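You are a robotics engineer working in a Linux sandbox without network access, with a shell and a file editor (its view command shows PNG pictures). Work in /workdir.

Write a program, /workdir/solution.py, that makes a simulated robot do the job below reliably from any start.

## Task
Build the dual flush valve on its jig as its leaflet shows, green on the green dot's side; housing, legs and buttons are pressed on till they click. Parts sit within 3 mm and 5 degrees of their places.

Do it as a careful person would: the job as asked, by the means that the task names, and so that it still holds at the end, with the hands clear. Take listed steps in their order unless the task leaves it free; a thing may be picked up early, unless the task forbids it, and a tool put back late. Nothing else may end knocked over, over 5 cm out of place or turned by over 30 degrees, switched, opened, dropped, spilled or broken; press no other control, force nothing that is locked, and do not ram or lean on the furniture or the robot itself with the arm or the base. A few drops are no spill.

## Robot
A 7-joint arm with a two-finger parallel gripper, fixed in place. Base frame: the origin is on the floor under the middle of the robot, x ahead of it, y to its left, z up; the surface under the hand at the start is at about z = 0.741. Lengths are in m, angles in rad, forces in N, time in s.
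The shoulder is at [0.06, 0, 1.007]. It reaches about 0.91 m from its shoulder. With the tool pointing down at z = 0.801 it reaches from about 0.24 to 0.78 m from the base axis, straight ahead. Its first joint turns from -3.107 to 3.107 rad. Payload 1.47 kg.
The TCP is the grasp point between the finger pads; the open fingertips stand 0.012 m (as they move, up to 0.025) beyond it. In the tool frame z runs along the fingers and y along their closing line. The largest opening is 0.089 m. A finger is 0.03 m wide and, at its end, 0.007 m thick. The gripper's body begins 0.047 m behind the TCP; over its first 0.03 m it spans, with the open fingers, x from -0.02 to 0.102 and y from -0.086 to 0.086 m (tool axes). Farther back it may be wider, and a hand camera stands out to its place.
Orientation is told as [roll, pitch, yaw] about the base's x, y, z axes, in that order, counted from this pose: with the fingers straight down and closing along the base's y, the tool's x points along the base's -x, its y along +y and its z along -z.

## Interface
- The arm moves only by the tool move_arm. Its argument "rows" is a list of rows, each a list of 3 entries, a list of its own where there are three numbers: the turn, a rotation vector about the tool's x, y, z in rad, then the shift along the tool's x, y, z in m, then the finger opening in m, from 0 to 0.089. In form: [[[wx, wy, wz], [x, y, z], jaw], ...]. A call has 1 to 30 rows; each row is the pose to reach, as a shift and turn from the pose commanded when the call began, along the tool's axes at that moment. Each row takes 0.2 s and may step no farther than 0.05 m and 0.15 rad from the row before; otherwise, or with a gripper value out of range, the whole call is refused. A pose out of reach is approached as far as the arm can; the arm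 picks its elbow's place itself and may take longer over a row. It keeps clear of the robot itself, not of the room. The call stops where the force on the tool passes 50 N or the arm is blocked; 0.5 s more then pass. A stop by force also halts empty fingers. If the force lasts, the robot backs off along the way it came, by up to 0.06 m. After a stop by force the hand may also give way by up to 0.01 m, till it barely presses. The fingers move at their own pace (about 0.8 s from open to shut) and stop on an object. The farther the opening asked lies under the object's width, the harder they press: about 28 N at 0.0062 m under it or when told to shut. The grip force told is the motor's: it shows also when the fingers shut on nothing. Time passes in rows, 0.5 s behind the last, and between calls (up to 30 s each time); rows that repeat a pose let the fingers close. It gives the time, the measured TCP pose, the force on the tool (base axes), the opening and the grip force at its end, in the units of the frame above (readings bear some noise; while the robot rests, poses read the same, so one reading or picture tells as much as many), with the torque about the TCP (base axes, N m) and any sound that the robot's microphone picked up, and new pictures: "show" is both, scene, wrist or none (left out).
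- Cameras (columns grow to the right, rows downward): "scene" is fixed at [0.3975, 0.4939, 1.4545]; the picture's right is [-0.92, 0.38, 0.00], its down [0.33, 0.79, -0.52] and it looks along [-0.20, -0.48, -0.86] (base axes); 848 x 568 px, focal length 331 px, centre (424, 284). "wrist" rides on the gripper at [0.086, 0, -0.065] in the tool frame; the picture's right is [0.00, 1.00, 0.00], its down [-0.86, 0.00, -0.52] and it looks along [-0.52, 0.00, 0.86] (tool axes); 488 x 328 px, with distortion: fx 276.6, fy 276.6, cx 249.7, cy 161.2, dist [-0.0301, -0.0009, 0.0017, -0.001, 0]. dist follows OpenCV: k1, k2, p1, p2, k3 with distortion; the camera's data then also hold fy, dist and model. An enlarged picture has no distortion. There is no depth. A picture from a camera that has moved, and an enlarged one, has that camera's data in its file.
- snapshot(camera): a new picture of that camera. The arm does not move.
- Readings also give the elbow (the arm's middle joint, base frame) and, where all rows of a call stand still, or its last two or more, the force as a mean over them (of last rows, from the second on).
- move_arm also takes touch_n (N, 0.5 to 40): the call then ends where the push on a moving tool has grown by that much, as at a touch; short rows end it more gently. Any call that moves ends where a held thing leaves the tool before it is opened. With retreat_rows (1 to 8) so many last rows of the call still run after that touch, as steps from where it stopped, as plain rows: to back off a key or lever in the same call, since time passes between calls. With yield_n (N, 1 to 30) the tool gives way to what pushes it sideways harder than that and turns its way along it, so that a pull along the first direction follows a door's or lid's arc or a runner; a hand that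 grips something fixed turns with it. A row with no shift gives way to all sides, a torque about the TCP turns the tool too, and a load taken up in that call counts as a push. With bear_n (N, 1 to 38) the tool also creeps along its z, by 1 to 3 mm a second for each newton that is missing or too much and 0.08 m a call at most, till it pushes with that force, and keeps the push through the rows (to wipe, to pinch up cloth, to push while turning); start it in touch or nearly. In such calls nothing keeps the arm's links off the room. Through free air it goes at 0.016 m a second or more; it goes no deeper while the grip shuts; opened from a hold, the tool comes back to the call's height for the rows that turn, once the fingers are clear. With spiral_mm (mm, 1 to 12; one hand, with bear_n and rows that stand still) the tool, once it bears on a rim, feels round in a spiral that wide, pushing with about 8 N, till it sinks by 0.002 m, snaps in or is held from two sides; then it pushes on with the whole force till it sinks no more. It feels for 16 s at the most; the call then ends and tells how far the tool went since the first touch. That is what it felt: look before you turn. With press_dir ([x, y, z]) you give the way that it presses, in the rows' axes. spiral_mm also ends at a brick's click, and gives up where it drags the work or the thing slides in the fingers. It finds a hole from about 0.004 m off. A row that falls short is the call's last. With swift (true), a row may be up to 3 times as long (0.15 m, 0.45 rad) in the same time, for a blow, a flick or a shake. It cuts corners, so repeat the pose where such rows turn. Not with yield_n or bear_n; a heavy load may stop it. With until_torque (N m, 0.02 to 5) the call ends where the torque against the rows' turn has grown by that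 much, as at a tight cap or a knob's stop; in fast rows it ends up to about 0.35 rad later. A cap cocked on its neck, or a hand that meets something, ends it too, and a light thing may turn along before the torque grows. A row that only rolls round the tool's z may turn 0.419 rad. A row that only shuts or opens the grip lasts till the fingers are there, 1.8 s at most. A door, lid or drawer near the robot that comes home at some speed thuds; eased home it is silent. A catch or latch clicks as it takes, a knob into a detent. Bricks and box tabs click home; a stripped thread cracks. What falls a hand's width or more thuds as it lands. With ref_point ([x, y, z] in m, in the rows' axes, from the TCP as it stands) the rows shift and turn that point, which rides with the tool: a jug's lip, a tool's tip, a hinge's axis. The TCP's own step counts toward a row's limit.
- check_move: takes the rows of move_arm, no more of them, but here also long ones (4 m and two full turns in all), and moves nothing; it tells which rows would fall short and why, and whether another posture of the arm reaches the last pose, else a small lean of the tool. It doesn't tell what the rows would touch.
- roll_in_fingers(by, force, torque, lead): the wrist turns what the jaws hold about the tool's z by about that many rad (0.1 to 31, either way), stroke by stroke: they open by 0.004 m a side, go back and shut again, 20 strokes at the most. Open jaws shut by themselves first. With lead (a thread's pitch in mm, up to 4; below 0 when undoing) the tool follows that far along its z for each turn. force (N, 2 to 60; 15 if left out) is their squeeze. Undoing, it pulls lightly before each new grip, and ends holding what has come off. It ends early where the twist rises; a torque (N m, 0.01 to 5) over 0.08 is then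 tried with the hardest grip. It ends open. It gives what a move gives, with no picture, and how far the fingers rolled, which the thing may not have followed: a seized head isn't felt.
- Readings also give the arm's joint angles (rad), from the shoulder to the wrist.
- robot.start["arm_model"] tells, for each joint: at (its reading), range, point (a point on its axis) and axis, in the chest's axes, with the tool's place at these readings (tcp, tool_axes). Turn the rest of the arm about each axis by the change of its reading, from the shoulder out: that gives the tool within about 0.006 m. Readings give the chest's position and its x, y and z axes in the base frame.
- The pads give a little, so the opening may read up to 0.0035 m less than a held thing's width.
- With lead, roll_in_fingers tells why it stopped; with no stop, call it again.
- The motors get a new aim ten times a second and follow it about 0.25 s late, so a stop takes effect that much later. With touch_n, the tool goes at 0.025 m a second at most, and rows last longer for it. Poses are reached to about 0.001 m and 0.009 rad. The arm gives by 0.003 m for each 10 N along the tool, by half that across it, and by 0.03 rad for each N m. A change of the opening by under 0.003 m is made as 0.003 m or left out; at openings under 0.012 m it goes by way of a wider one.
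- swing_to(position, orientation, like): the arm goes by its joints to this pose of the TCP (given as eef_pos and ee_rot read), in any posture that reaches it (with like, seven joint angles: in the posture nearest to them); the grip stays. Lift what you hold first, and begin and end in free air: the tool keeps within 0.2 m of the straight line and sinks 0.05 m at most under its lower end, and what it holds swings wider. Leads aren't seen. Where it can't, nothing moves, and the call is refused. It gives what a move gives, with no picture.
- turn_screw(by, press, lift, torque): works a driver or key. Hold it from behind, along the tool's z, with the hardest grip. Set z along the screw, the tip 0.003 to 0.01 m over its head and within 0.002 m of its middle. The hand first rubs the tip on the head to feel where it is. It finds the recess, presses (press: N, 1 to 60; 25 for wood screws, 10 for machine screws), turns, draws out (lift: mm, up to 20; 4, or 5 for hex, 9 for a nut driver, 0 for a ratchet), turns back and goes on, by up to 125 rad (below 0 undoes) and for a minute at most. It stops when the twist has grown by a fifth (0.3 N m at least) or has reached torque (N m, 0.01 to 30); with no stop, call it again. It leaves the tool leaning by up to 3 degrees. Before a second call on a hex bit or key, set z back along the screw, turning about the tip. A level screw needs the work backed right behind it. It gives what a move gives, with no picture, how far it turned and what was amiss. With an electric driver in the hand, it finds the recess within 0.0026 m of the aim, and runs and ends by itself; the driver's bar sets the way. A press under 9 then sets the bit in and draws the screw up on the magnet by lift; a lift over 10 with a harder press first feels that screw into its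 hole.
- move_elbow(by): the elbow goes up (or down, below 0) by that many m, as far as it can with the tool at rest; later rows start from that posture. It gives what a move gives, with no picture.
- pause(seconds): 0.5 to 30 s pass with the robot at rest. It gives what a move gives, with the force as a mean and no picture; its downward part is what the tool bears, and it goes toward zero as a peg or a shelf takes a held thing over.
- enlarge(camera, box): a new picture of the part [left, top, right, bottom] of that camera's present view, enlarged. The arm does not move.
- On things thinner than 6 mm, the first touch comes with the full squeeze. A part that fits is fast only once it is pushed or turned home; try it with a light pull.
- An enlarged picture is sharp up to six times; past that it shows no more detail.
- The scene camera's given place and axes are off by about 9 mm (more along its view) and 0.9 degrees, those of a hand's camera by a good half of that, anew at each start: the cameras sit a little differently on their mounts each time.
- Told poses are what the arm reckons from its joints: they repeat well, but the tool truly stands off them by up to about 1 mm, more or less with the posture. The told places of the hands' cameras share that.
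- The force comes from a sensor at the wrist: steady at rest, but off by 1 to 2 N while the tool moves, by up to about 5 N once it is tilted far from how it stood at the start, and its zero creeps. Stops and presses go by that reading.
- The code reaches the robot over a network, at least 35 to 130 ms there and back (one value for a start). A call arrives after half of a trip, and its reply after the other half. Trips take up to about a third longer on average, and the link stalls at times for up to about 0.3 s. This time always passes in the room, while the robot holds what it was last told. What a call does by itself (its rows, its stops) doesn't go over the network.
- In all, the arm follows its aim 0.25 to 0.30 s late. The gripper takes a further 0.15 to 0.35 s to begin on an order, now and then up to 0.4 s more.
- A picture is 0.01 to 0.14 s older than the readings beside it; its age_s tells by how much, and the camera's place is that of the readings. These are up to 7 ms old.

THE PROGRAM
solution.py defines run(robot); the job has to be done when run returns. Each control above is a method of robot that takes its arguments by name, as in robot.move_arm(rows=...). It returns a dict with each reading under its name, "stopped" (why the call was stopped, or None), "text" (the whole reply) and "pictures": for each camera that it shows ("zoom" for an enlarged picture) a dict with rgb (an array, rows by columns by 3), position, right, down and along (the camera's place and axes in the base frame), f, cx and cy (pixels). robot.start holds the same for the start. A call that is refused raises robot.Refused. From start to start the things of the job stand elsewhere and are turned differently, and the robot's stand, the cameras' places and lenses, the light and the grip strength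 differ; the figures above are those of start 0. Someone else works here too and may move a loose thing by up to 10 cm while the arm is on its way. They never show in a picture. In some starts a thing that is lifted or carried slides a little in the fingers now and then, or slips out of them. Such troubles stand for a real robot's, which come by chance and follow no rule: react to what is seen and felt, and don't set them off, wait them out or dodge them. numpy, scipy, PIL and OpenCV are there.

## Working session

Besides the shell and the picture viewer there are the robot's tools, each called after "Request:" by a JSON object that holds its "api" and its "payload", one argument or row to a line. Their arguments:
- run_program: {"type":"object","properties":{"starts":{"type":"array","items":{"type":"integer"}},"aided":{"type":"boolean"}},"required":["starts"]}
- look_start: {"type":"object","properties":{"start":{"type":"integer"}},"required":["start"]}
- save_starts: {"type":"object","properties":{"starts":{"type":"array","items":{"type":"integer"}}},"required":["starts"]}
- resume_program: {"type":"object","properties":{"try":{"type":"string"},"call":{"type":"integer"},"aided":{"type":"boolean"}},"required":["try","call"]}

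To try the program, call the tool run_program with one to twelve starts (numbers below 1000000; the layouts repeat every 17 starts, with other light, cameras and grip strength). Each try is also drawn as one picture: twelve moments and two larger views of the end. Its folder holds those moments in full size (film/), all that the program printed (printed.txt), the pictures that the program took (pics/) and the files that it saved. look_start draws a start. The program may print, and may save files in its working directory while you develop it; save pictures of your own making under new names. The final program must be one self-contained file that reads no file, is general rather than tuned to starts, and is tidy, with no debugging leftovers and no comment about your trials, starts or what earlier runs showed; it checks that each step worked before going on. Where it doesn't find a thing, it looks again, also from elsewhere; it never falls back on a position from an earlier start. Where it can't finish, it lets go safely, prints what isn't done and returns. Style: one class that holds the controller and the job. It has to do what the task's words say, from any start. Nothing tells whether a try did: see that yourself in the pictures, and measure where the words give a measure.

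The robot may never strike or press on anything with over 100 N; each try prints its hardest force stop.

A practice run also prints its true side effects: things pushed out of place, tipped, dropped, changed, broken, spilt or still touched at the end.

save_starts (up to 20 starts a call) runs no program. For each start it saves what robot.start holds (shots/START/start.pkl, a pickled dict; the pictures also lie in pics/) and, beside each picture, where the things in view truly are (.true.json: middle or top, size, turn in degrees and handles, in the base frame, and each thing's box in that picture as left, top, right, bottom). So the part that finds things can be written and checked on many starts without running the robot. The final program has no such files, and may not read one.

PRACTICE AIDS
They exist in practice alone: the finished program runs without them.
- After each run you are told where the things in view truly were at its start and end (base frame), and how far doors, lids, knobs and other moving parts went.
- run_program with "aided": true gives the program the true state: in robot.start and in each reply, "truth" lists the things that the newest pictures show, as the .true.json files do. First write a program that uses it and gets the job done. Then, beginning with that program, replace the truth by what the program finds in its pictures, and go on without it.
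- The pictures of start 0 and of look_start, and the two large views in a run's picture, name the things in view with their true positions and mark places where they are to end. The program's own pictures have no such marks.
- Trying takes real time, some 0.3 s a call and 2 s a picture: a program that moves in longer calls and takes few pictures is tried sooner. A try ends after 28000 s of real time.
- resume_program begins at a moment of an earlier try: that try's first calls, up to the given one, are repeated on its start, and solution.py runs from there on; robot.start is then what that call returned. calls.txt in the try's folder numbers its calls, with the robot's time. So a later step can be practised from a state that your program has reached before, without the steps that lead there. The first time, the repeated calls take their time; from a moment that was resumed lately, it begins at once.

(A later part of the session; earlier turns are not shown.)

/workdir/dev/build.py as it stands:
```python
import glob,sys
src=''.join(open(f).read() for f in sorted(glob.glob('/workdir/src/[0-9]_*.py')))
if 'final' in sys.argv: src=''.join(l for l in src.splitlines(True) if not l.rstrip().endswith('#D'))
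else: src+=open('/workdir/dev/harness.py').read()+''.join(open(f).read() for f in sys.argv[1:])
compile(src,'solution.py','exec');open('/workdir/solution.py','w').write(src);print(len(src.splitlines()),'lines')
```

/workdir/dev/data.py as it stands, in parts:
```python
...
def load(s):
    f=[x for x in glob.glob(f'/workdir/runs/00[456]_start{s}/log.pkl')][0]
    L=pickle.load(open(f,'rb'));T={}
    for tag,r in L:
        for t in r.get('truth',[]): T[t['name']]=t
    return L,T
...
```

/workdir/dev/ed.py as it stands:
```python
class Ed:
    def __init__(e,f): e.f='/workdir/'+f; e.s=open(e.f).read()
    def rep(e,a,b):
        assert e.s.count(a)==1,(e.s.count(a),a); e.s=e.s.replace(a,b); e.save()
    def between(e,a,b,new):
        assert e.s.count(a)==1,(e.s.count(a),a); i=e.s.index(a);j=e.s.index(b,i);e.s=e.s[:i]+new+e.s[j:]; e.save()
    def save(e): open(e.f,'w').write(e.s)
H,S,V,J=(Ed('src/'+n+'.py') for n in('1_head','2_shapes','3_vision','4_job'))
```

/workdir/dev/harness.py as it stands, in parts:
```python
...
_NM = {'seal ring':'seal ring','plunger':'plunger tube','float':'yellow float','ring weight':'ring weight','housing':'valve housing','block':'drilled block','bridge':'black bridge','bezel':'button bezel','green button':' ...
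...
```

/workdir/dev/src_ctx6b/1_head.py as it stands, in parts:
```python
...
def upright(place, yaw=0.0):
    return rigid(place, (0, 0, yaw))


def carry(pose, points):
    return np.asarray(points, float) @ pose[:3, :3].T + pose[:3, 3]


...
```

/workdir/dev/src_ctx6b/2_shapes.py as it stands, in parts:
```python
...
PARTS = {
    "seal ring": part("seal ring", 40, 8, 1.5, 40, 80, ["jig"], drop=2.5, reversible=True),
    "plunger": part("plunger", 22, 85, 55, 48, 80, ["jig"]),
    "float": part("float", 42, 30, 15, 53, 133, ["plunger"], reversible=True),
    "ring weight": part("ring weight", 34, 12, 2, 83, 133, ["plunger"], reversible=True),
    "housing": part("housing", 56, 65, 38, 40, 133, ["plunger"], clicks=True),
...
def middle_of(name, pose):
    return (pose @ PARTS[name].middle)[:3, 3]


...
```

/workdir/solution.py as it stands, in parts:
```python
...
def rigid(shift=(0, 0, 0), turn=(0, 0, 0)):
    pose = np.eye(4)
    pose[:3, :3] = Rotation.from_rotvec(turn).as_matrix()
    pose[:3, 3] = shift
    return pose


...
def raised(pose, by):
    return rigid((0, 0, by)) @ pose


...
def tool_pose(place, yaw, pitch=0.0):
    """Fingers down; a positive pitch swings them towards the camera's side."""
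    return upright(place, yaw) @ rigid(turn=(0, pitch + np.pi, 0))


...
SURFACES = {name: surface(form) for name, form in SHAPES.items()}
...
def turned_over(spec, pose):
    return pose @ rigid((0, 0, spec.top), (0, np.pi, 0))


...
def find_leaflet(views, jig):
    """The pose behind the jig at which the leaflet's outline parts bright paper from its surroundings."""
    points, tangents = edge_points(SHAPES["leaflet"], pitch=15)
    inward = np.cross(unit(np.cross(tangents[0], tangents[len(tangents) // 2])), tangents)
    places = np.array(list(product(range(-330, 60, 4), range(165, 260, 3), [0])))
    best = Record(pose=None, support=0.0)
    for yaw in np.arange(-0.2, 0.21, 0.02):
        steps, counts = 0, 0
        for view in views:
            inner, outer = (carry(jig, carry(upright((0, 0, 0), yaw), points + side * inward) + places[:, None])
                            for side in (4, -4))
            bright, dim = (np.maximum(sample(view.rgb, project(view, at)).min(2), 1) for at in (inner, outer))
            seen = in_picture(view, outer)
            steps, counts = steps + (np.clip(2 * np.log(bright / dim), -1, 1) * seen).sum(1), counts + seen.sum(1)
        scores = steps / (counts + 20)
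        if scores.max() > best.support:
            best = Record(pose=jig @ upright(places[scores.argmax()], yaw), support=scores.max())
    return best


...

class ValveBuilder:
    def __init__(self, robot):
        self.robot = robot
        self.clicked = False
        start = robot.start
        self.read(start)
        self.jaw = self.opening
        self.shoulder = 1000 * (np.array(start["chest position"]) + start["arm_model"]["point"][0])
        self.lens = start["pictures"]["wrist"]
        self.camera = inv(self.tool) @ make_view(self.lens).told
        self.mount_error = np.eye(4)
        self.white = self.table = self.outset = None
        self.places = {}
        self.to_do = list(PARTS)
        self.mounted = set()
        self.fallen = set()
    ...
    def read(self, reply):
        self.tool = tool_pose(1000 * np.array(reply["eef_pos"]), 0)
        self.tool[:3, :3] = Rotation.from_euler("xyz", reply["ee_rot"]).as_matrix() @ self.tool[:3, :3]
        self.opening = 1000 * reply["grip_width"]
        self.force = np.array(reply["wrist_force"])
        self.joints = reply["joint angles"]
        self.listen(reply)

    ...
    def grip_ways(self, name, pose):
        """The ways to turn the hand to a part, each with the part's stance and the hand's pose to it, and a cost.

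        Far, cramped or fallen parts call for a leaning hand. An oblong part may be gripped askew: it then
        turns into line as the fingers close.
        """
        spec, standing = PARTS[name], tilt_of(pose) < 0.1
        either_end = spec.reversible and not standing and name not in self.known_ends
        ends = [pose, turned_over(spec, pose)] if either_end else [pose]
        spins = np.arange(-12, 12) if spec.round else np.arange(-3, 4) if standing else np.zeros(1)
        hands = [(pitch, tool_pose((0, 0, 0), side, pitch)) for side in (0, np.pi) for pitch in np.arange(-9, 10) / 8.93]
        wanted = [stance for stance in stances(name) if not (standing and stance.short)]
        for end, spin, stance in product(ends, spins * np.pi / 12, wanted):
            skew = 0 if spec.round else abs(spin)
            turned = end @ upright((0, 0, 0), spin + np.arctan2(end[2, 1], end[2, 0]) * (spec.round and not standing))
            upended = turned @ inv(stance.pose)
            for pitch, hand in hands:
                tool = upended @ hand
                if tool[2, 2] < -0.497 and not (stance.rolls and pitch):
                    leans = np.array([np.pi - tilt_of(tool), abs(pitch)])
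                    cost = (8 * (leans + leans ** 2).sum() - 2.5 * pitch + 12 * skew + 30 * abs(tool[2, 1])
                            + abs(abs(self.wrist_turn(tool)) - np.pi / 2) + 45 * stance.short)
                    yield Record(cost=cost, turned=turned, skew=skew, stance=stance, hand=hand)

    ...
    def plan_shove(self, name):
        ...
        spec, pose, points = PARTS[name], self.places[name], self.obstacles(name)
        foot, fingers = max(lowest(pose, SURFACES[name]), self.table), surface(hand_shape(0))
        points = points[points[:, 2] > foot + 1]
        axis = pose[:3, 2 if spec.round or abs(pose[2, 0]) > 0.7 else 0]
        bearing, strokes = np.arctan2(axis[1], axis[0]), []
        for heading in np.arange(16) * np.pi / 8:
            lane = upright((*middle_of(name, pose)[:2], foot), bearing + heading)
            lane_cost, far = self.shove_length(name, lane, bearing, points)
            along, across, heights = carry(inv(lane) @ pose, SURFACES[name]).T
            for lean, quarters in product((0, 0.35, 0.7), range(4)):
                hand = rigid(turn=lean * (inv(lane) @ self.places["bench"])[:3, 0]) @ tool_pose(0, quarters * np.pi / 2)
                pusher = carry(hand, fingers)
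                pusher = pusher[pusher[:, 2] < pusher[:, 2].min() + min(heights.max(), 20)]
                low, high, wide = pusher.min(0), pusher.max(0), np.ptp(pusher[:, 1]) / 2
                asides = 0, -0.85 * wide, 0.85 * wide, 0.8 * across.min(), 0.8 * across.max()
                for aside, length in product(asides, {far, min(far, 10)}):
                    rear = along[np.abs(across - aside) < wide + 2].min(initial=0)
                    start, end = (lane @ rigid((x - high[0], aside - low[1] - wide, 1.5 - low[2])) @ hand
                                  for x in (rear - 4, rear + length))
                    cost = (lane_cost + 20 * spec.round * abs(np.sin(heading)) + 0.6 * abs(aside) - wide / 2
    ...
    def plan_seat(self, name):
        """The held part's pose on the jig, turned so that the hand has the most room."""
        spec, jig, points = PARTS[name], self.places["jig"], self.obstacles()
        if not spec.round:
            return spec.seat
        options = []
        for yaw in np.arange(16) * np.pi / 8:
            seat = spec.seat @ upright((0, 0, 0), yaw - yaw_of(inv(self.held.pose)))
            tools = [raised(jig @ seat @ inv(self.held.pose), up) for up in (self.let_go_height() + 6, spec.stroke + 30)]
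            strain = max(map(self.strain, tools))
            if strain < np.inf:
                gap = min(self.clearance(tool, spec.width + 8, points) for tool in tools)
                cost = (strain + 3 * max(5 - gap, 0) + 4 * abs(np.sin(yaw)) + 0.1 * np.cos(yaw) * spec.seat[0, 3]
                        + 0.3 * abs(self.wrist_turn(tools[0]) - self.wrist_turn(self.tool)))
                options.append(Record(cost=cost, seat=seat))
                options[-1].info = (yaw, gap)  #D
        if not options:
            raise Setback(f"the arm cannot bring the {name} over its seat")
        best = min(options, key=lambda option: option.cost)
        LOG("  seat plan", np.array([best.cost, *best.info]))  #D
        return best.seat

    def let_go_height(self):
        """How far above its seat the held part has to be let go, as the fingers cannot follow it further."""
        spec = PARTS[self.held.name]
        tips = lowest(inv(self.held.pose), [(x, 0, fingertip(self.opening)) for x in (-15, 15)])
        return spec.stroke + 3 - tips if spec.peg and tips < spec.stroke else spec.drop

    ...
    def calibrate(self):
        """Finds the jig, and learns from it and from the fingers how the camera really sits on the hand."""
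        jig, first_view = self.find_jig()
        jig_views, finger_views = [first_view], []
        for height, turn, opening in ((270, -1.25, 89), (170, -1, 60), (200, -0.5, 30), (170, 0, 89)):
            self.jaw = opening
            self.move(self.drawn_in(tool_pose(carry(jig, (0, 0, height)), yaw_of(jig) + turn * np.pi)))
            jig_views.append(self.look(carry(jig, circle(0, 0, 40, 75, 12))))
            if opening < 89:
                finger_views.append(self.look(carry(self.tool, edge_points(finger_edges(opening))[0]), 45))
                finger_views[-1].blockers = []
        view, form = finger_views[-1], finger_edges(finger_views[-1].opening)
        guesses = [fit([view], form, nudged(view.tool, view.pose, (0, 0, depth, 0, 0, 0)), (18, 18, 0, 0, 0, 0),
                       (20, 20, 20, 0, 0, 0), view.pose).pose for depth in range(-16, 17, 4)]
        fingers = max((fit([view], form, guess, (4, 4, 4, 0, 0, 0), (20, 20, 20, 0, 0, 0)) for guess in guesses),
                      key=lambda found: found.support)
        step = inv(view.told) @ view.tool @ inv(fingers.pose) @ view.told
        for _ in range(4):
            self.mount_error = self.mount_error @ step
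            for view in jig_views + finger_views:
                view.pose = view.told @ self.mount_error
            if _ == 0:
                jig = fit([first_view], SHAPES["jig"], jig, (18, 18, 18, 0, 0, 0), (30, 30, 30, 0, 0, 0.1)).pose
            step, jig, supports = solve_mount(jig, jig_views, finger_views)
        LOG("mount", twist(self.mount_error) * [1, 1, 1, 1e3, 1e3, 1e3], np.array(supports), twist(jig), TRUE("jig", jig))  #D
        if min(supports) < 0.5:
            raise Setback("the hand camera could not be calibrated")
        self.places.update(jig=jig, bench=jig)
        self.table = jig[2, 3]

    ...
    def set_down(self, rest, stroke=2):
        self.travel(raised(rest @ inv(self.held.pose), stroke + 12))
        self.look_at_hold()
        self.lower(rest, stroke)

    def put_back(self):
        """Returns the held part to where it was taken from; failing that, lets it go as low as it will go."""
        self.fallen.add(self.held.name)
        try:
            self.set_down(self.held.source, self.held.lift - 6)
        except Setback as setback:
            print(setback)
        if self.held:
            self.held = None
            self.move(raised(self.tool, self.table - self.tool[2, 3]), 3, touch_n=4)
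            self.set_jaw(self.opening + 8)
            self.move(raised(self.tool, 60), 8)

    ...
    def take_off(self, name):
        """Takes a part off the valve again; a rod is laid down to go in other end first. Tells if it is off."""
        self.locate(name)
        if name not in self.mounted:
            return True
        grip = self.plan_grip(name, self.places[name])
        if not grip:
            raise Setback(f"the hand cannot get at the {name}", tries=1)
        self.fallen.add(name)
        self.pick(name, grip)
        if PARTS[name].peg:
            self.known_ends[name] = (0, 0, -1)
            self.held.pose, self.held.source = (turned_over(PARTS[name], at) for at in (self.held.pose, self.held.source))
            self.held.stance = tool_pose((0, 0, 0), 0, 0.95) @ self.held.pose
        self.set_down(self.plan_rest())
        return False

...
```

View /workdir/runs/017_start23/film.png

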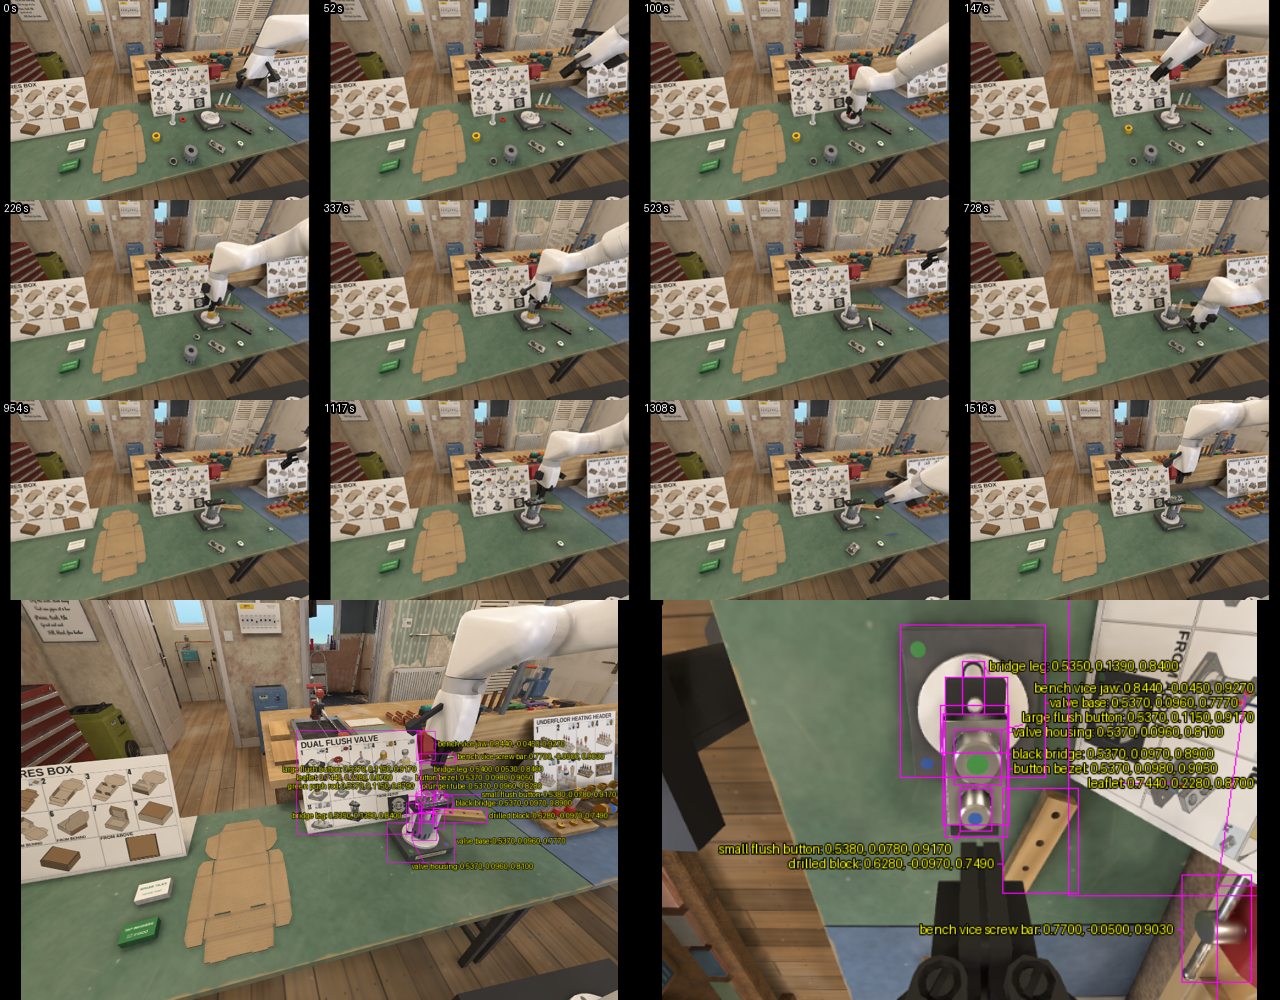

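```bash
cd /workdir/dev; python3 sm.py 017 | sed 's/NOTE //g' | tr '|' '\n' | grep -v "DROP\|slipped" | tr '\n' '|' | sed 's/017_/\n017_/g'
```

```text
 185:search second leg 1.12 [139. 121. 68.] second leg | 191:inspect second leg 0.88 1 T(-0.4 0.2 1.0 tilt 0) second leg | 231:m first leg s0.00 v0.00 d(0.00 0.00 0.00|-0 0 -0) T(-0.4 0.3 0.8)  | 270:search green rod 1.19 [113. 46. 3.] green rod | 277:inspect green rod 1.30 91 T(-0.5 -0.6 1.0 tilt 90) green rod | 299:inspect green rod 1.43 90 T(-0.7 -0.4 0.9 tilt 90) green rod | 324:in hand s0.91 v0.70 d(-0.03 0.12 -1.42|2 0 0) 0.63 0.91 T(-0.7 -0.5 0.5) blue rod | 341:in hand s0.79 v0.73 d(0.12 -0.25 -1.64|-0 -1 -0) 0.76 0.79 T(0.0 0.2 1.0) bezel | 379:search green button 1.05 [102. -20. 12.] green button | 385:inspect green button 1.19 0 T(-0.6 0.4 1.1 tilt 0) green button | 448:search blue button 1.08 [258. -127. 11.] blue button | 454:inspect blue button 1.21 0 T(-0.6 -0.0 0.6 tilt 0) blue button | 484:END real 1007 cpu 142|
017_start22 103:m plunger s0.00 v0.00 d(0.00 0.00 0.00|-0 -0 0) T(-0.8 -0.0 -0.5)  | 189:m first leg s0.00 v0.00 d(0.00 0.00 0.00|-0 -0 -0) T(0.8 0.0 0.0)  | 226:search green rod 1.24 [120. 27. 4.] green rod | 232:inspect green rod 1.55 90 T(0.3 0.8 0.2 tilt 90) green rod | 252:inspect green rod 1.60 90 T(0.0 -0.0 -0.0 tilt 90) green rod | 308:sits s0.29 v0.92 d(1.10 -0.88 0.14|13 -16 3) bezel | 308:inspect bezel 0.33 105 T(-150.8 89.7 196.7 tilt 180) bezel | 330:search bezel 1.20 [181. 42. 7.] bezel | 336:inspect bezel 1.50 179 T(-0.4 0.4 -0.6 tilt 180) bezel | 359:inspect bezel 1.48 180 T(-0.5 0.2 -0.5 tilt 180) bezel | 363:m bezel s0.20 v1.00 d(-0.76 1.04 -0.06|0 -0 4) T(-73.5 44.4 -0.6 tilt 180)  | 363:! bezel is no longer where it was | 371:inspect bezel 0.52 103 T(-23.3 7.0 35.5 tilt 180) bezel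 | 391:search bezel 1.13 [296. -35. 7.] bezel | 397:inspect bezel 1.49 179 T(2.5 -1.4 -0.3 tilt 180) bezel | 400:m bezel s0.80 v1.00 d(-1.70 -0.20 -0.16|0 -0 0) T(3.2 -3.0 -0.7 tilt 180)  | 419:inspect bezel 1.23 90 T(0.4 0.5 0.0 tilt 90) bezel | 443:inspect bezel 1.46 1 T(-0.1 0.7 -0.1 tilt 0) bezel | 519:END real 1047 cpu 151|
017_start23 20:swing [-2.4 0.9 2.8 2.4 -0.4 1. 0.3] [0.5 -0.9 -0.2 2.5 -0.2 1. 0.2] 5.70 0 seal ring | 71:m float s0.20 v1.00 d(-4.31 0.03 -0.00|0 0 -0) T(-33.7 63.4 0.3)  | 71:! float is no longer where it was | 116:thud | 140:search ring weight 1.33 [-136. -96. 7.] ring weight | 146:inspect ring weight 1.73 0 T(-0.8 -0.1 0.5 tilt 0) ring weight | 173:m plunger s0.00 v0.00 d(-0.00 0.00 -0.00|0 0 -0) T(-0.0 -0.1 -0.2)  | 221:search first leg 1.12 [113. 89. 83.] first leg | 227:inspect first leg 1.07 0 T(-0.9 0.2 0.7 tilt 0) first leg | 274:sits s0.27 v0.96 d(-0.54 -0.27 -0.21|3 -6 -0) second leg | 274:inspect second leg 0.42 24 T(-0.7 -100.5 -18.6 tilt 0) second leg | 295:search second leg 1.23 [118. -47. 8.] second leg | 302:inspect second leg 1.31 91 T(-1.0 0.2 0.5 tilt 91) second leg | 323:inspect second leg 1.32 91 T(-1.3 0.7 -0.1 tilt 91) second leg | 358:thud | 381:search bridge 1.26 [105. -66. 8.] bridge | 387:inspect bridge 1.39 180 T(-0.9 0.4 0.3 tilt 180) bridge | 408:inspect bridge 1.34 180 T(-0.5 0.6 1.0 tilt 180) bridge | 430:inspect bridge 1.20 90 T(-0.6 0.3 0.9 tilt 90) bridge | 452:inspect bridge 1.62 0 T(-0.6 0.4 0.8 tilt 0) bridge | 462:m first leg s0.00 v0.00 d(0.00 -0.00 0.00|0 0 0) T(-1.0 0.3 0.2)  | 519:search blue rod 1.37 [264. 132. 1.] blue rod | 525:inspect blue rod 1.58 90 T(-1.3 1.0 0.5 tilt 90) blue rod | 547:inspect blue rod 1.62 90 T(-0.7 0.6 0.4 tilt 90) blue rod | 615:! blue button did not click | 633:! blue button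 did not click | 653:! blue button did not click | 674:inspect blue button 1.44 0 T(-0.5 0.8 0.6 tilt 0) blue button | 697:inspect bezel 1.42 1 T(-0.5 -0.0 -0.0 tilt 0) bezel | 720:inspect blue rod 1.59 89 T(-1.2 0.8 0.1 tilt 90) blue rod | 726:inspect blue rod 1.55 91 T(-1.3 -0.1 0.3 tilt 90) blue rod | 737:m bridge s0.00 v0.00 d(0.00 0.00 0.00|0 -0 0) T(-1.9 0.1 0.3)  | 753:inspect bezel 1.40 1 T(-0.5 0.3 0.3 tilt 0) bezel | 778:inspect blue button 1.41 1 T(-0.7 1.1 0.4 tilt 0) blue button | 834:END real 1721 cpu 270| 64:search seal ring 1.51 [-11. -129. 4.] seal ring | 70:inspect seal ring 1.80 180 T(0.1 0.4 0.1 tilt 0) seal ring | 136:sits s0.88 v0.66 d(-0.40 0.94 0.09|-15 -28 0) ring weight | 145:m plunger s0.00 v0.00 d(0.00 0.00 0.00|-0 0 0) T(0.1 0.7 -0.4)  | 233:in hand s0.89 v0.84 d(-0.02 0.37 -5.57|-0 -1 3) 0.31 0.89 T(-0.0 0.0 -1.1) bridge | 234:m second leg s0.00 v0.00 d(-0.00 0.00 0.00|0 0 -0) T(-0.4 0.0 0.1)  | 271:search green rod 1.17 [207. 24. 59.] green rod | 277:inspect green rod 1.40 180 T(0.2 0.4 -0.6 tilt 0) green rod | 391:search blue button 0.81 [183. 168. 9.] blue button | 397:inspect blue button 1.16 92 T(0.4 -0.1 -0.3 tilt 90) blue button | 397:shove -38.21 [50.95 -71.75 0. ] 0.35 blue button | 397:route -1 0 0 -0.70 [50, 0] | 397:!re is no clear way for the hand | 404:inspect blue button 1.14 92 T(0.1 -0.1 -0.4 tilt 90) blue button | 404:shove -36.24 [14.19 -62.41 0. ] 0.35 blue button | 417:inspect blue button 1.10 90 T(0.0 0.0 -0.4 tilt 90) blue button | 440:inspect blue button 1.02 91 T(0.5 0.2 -0.5 tilt 90) blue button | 450:in hand s0.97 v0.87 d(-1.94 -0.14 -0.38|0 71 -0) 0.48 0.97 T(0.4 0.3 0.1 tilt 5) blue button | 464:inspect blue button 1.47 0 T(-0.0 0.0 0.1 tilt 0) blue button | 495:END real 1051 cpu 161|
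017_start32 31:route 0 0 0 -0.12 [50, 6] | 105:m plunger s0.00 v0.00 d(0.00 0.00 -0.00|-0 -0 -0) T(0.4 -0.2 -0.5)  | 187:in hand s0.91 v0.77 d(-0.09 -0.10 -5.07|-1 -5 -1) 0.34 0.91 T(0.2 -0.2 -0.5) bridge | 188:m second leg s0.00 v0.00 d(0.00 0.00 -0.00|0 0 -0) T(-0.3 0.0 0.0)  | 202:thud | 226:search green rod 1.26 [134. -45. 37.] green rod | 233:inspect green rod 1.52 180 T(-1.0 -0.8 -0.3 tilt 0) green rod | 256:green rod 2 hops | 300:thud | 325:search green button 0.92 [140. -122. 13.] green button | 331:inspect green button 1.05 180 T(-0.6 -0.7 -0.5 tilt 180) green button | 340:in hand s0.71 v0.71 d(-1.40 0.16 -0.91|-0 55 -0) 0.50 0.71 T(1.0 -0.8 -3.7 tilt 91) green button | 354:inspect green button 1.03 90 T(0.1 -0.8 0.2 tilt 90) green button | 380:inspect green button 1.41 0 T(-0.5 -0.5 0.8 tilt 0) green button | 417:thud | 444:search blue button 0.76 [126. -122. 10.] blue button | 450:inspect blue button 1.05 89 T(-0.2 -0.3 -0.1 tilt 90) blue button | 471:inspect blue button 1.01 91 T(0.1 -1.0 0.5 tilt 90) blue button | 493:inspect blue button 1.25 1 T(-0.0 -0.2 0.7 tilt 0) blue button | 522:END real 1083 cpu 143|
017_start33 37:m seal ring s0.18 v1.00 d(-2.53 1.06 -0.00|-0 -0 0) T(34.7 -57.4 0.4)  | 37:! seal ring is no longer where it was | 153:search housing 1.19 [-76. -142. 32.] housing | 159:inspect housing 1.33 0 T(0.4 0.3 0.3 tilt 0) housing | 169:m plunger s0.00 v0.00 d(0.00 -0.00 0.00|-0 0 -0) T(0.4 -0.0 -0.1)  | 266:m second leg s0.00 v0.00 d(-0.00 -0.00 -0.00|-0 -0 0) T(1.1 -0.6 1.3)  | 301:thud | 325:search blue rod 1.38 [133. 110. 3.] blue rod | 331:inspect blue rod 1.61 90 T(1.3 -0.3 0.1 tilt 90) blue rod | 406:! blue button did not click | 424:! blue button did not click | 443:! blue button did not click | 466:inspect blue button 1.23 1 T(-0.0 0.0 -0.7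 tilt 0) blue button | 486:inspect bezel 1.34 1 T(0.5 0.2 -0.3 tilt 0) bezel | 510:inspect blue rod 1.40 92 T(0.6 0.1 -0.1 tilt 90) blue rod | 516:inspect blue rod 1.43 87 T(1.2 -0.1 0.9 tilt 90) blue rod | 526:in hand s0.94 v0.59 d(-0.28 -0.15 1.65|1 42 0) 0.87 0.94 T(-0.1 -1.2 -0.5 tilt 2) blue rod | 540:inspect bezel 1.33 1 T(0.8 0.7 0.8 tilt 0) bezel | 564:inspect blue button 1.25 0 T(0.1 0.1 -0.5 tilt 0) blue button | 619:END real 1449 cpu 160|
```

```bash
cd /workdir/dev; cat harness.py | head -60; grep -h " mount " ../runs/01[2-7]*/log.txt | sed 's/.*\] \[\(0\.[^]]*\)\] \[.*/\1/' | tr ' ' '\n' | grep . | sort -n | head -5 | tr '\n' ' '; awk 'length>120 && !/#D$/ {print FILENAME": "FNR}' ../src/*.py
```

```text
# ---- development harness
import pickle as _pk, time as _time, traceback as _tb
np.set_printoptions(precision=2, suppress=True, linewidth=200)
_D = Record(out=None, calls=[], fits=[], truth={}, t=0, n=0, views={})
_NM = {'seal ring':'seal ring','plunger':'plunger tube','float':'yellow float','ring weight':'ring weight','housing':'valve housing','block':'drilled block','bridge':'black bridge','bezel':'button bezel','green button':'large flush button','blue button':'small flush button','jig':'valve base','green rod':'green push rod','blue rod':'blue push rod','first leg':'bridge leg','second leg':'bridge leg','leaflet':'leaflet'}
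def LOG(*a):
    text = ' '.join('%.2f' % x if isinstance(x, float) else ' '.join(str(x).split()).replace('[ ', '[') if isinstance(x, np.ndarray) else str(x) for x in a)
    if _D.out: _D.out.write(f'{_D.n} {text}\n'); _D.out.flush()
    elif getattr(_D, 'echo', 0): print(_D.n, text)
def TRUE(name, pose):
    ts = _D.truth.get(_NM.get(name))
    if not ts: return ''
    es = [((middle_of(name, pose) if name in PARTS else carry(pose, (0, 0, t['size'][2] * 500))) - 1000 * np.array(t['centre']), t) for t in ts]
    e, t = min(es, key=lambda x: norm(x[0]))
    return 'T(%.1f %.1f %.1f tilt %s)' % (*e, t.get('tilt'))
def FIT(found, guess, views, name, others, frame=None):
    frame = guess if frame is None else frame
    _D.fits.append(dict(n=_D.n, name=name, pose=found.pose, guess=guess, frame=frame, support=found.support, others=[([k for k in SHAPES if SHAPES[k] is f][0], p) for f, p in others],
        views=[dict(call=v.call, pose=v.pose, tool=v.tool, opening=v.opening, blockers=[(vars(f), p) for f, p in v.blockers]) for v in views]))
    d = twist(inv(frame) @ found.pose @ inv(guess) @ frame)
    return 's%.2f v%.2f d(%.2f %.2f %.2f|%.0f %.0f %.0f)' % (found.support, found.share, *d[:3], *d[3:] * 1e3)
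_make_view = make_view
def make_view(picture):
    v = _make_view(picture); v.call = _D.n; return v
class _Spy:
    def __init__(s, robot): s._r = robot; s.start = robot.start; s.Refused = robot.Refused; s._note('start', {}, robot.start)
    def _note(s, name, kw, r):
        _D.n = len(_D.calls); r = dict(r)
        r['pictures'] = {k: {**p, 'rgb': cv2.imencode('.png', p['rgb'])[1]} for k, p in r.get('pictures', {}).items()}
        _D.calls.append((name, kw, r)); _D.t = r.get('time_s', _D.t)
        if r.get('truth'):
            _D.truth = {}
            for t in r['truth']: _D.truth.setdefault(t['name'], []).append(t)
        if r.get('stopped') and 'touch' not in str(r['stopped']): LOG('    STOP', str(r['stopped'])[:150])
        for k in r:
            if 'sound' in k or 'heard' in k: LOG('    SOUND', k, r[k])
    def __getattr__(s, name):
        def call(**kw):
            r = getattr(s._r, name)(**kw); s._note(name, kw, r); return r
        return call
_run = run
def run(robot):
    _D.out = open('log.txt', 'w'); t0 = _time.time()
    try: _run(_Spy(robot))
    except Exception: LOG(_tb.format_exc()); print(_tb.format_exc()[-120:])
    LOG('END real %.0f cpu %.0f' % (_time.time() - t0, _time.process_time()))
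    _pk.dump(dict(calls=_D.calls, fits=_D.fits), open('log.pkl', 'wb'))
0.68 0.69 0.69 0.71 0.72 ../src/4_job.py: 266
../src/4_job.py: 409
../src/4_job.py: 863
```

```bash
cd /workdir/dev; cat > fin.py <<'E'
# last known true offsets (jig frame, mm) of mounted parts from their seats
import sys,glob,pickle,os,core
from core import *
for d in sorted(sum((glob.glob(f'/workdir/runs/{a}*') for a in sys.argv[1:]),[])):
    C=pickle.load(open(d+'/log.pkl','rb'))['calls'];L={};jig=None
    for c in C:
        for t in c[2].get('truth') or []:
            if t['name']=='valve base': jig=upright(np.r_[t['centre'][:2],t['foot_top_z'][0]]*1000,np.radians(t['yaw']))
        for t in (c[2].get('truth') or []) if jig is not None else []:
            for n,sp in PARTS.items():
                if core._NM[n]==t['name']:
                    e=carry(inv(jig),np.array(t['centre'])*1e3)-middle_of(n,sp.seat)
                    if norm(e)<8: L[n]=(e,t.get('tilt'))
    print(os.path.basename(d),'; '.join('%s %.1f %.1f %.1f t%s'%(n,*e,k) for n,(e,k) in L.items() if norm(e)>1.3 or k and k>1), 'UNSEEN',[n for n in PARTS if n not in L])
E
python3 fin.py 017
```

```text
017_start20 float -0.1 1.4 0.0 t0; blue rod 0.3 1.3 -0.5 t0; bezel -0.1 1.4 -0.5 t0; blue button 0.3 1.3 0.0 t0 UNSEEN []
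017_start22 plunger -0.1 1.4 0.5 t0; float -0.1 1.4 0.0 t0; bridge -0.1 1.4 0.0 t0; green rod -0.5 1.9 0.5 t0; bezel -1.5 1.3 0.5 t0; green button -0.5 1.9 0.0 t0; blue button -1.1 0.9 0.0 t0 UNSEEN []
017_start23 green rod -1.0 1.3 0.5 t0; bezel -2.0 0.1 0.5 t0; green button -1.0 1.3 0.0 t0 UNSEEN []
017_start25 green rod -1.1 1.4 0.5 t0; blue rod -1.0 0.8 0.5 t0; bezel -1.4 1.5 0.5 t0; green button -1.1 1.4 0.0 t0 UNSEEN []
017_start32 green rod -1.1 1.0 0.5 t0; blue rod -1.0 1.1 0.5 t0; bezel -2.1 0.7 0.5 t0; green button -1.1 1.0 0.0 t0; blue button -1.0 1.1 0.0 t0 UNSEEN []
017_start33 ring weight -1.4 -0.1 0.0 t0; green rod -1.2 1.1 0.5 t0; blue rod -1.1 0.9 0.5 t0; bezel -1.5 1.3 0.5 t0; blue button -1.1 0.9 0.0 t0; green button -1.2 1.1 0.0 t0 UNSEEN []
```

```bash
cd /workdir/dev; python3 - <<'E'
from ed import *
J.rep("""        hands = [(pitch, tool_pose((0, 0, 0), side, pitch)) for side in (0, np.pi) for pitch in np.arange(-9, 10) / 8.93]
""","""        hands = [(pitch, tool_pose((0, 0, 0), side, pitch))
                 for side, pitch in product((0, np.pi), 0.112 * np.arange(-9, 10))]
""")
J.rep("""            tools = [raised(jig @ seat @ inv(self.held.pose), up) for up in (self.let_go_height() + 6, spec.stroke + 30)]
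""","""            seated = jig @ seat @ inv(self.held.pose)
            tools = raised(seated, self.let_go_height() + 6), raised(seated, spec.stroke + 30)
""")
J.rep("""            self.known_ends[name] = (0, 0, -1)
            self.held.pose, self.held.source = (turned_over(PARTS[name], at) for at in (self.held.pose, self.held.source))
            self.held.stance = tool_pose((0, 0, 0), 0, 0.95) @ self.held.pose
""","""            self.known_ends[name] = (0, 0, -1)
            self.held.pose = turned_over(PARTS[name], self.held.pose)
            self.held.source = turned_over(PARTS[name], self.held.source)
            self.held.stance = tool_pose((0, 0, 0), 0, 0.95) @ self.held.pose
""")
J.rep("""        for _ in range(4):
            self.mount_error = self.mount_error @ step""","""        for refinement in range(4):
            self.mount_error = self.mount_error @ step""")
J.rep("            if _ == 0:\n","            if refinement == 0:\n")
J.rep("        if min(supports) < 0.5:\n","        if sum(support < 0.5 for support in supports) > 1:\n")
J.rep("""            self.set_down(self.held.source, self.held.lift - 6)
        except Setback as setback:""","""            self.set_down(self.held.source, self.held.lift - 6)
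        except (Setback, self.robot.Refused) as setback:""")
J.rep("""                hand = rigid(turn=lean * (inv(lane) @ self.places["bench"])[:3, 0]) @ tool_pose(0, quarters * np.pi / 2)
""","""                hand = rigid(turn=lean * lean_axis) @ tool_pose((0, 0, 0), quarters * np.pi / 2)
""")
J.rep("""            along, across, heights = carry(inv(lane) @ pose, SURFACES[name]).T
""","""            along, across, heights = carry(inv(lane) @ pose, SURFACES[name]).T
            lean_axis = (inv(lane) @ self.places["bench"])[:3, 0]
""")
V.rep("best = Record(pose=None, support=0.0)","best = Record(support=-np.inf)")
J.rep("""class ValveBuilder:
    def __init__""",'''class ValveBuilder:
    """The controller and the job.

    places holds the poses of the things that are known, held the part in the fingers. A part counts as fallen
    from a slip till it is mounted, and as tumbled for good. known_ends tells which way a loose rod's top points.
    """

    def __init__''')
E
python3 build.py final; cd ..; python3 - <<'E'
import ast,re
src=open('solution.py').read();t=ast.parse(src)
names=[n.name for n in ast.walk(t) if isinstance(n,(ast.FunctionDef,ast.ClassDef))]+[x.id for n in t.body if isinstance(n,ast.Assign) for x in n.targets if isinstance(x,ast.Name)]
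print('unused',[n for n in names if len(re.findall(r'\b'+n+r'\b',src))<2])
for f in ast.walk(t):
    if isinstance(f,ast.FunctionDef):
        st={n.id for n in ast.walk(f) if isinstance(n,ast.Name) and isinstance(n.ctx,ast.Store)}|{a.arg for a in f.args.args}
        ld={n.id for n in ast.walk(f) if isinstance(n,ast.Name) and isinstance(n.ctx,ast.Load)}
        if st-ld-{'_'}: print(f.name,st-ld-{'_'})
import builtins
alln={n.id for n in ast.walk(t) if isinstance(n,ast.Name) and isinstance(n.ctx,ast.Load)}
defd={n.id for n in ast.walk(t) if isinstance(n,ast.Name) and isinstance(n.ctx,ast.Store)}|set(names)|{a.arg for a in ast.walk(t) if isinstance(a,ast.arg)}|{(a.asname or a.name) for a in ast.walk(t) if isinstance(a,ast.alias)}
print('undefined',alln-defd-set(dir(builtins)))
kw={k.arg for c in ast.walk(t) if isinstance(c,ast.Call) and getattr(c.func,'id','')=='Record' for k in c.keywords}|{n.attr for n in ast.walk(t) if isinstance(n,ast.Attribute) and isinstance(n.ctx,ast.Store)}
print('fields never read',kw-{n.attr for n in ast.walk(t) if isinstance(n,ast.Attribute) and isinstance(n.ctx,ast.Load)})
print(max(map(len,src.splitlines())))
E
```

```text
1719 lines
unused ['run']
undefined {'setback'}
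fields never read {'tries'}
120
```

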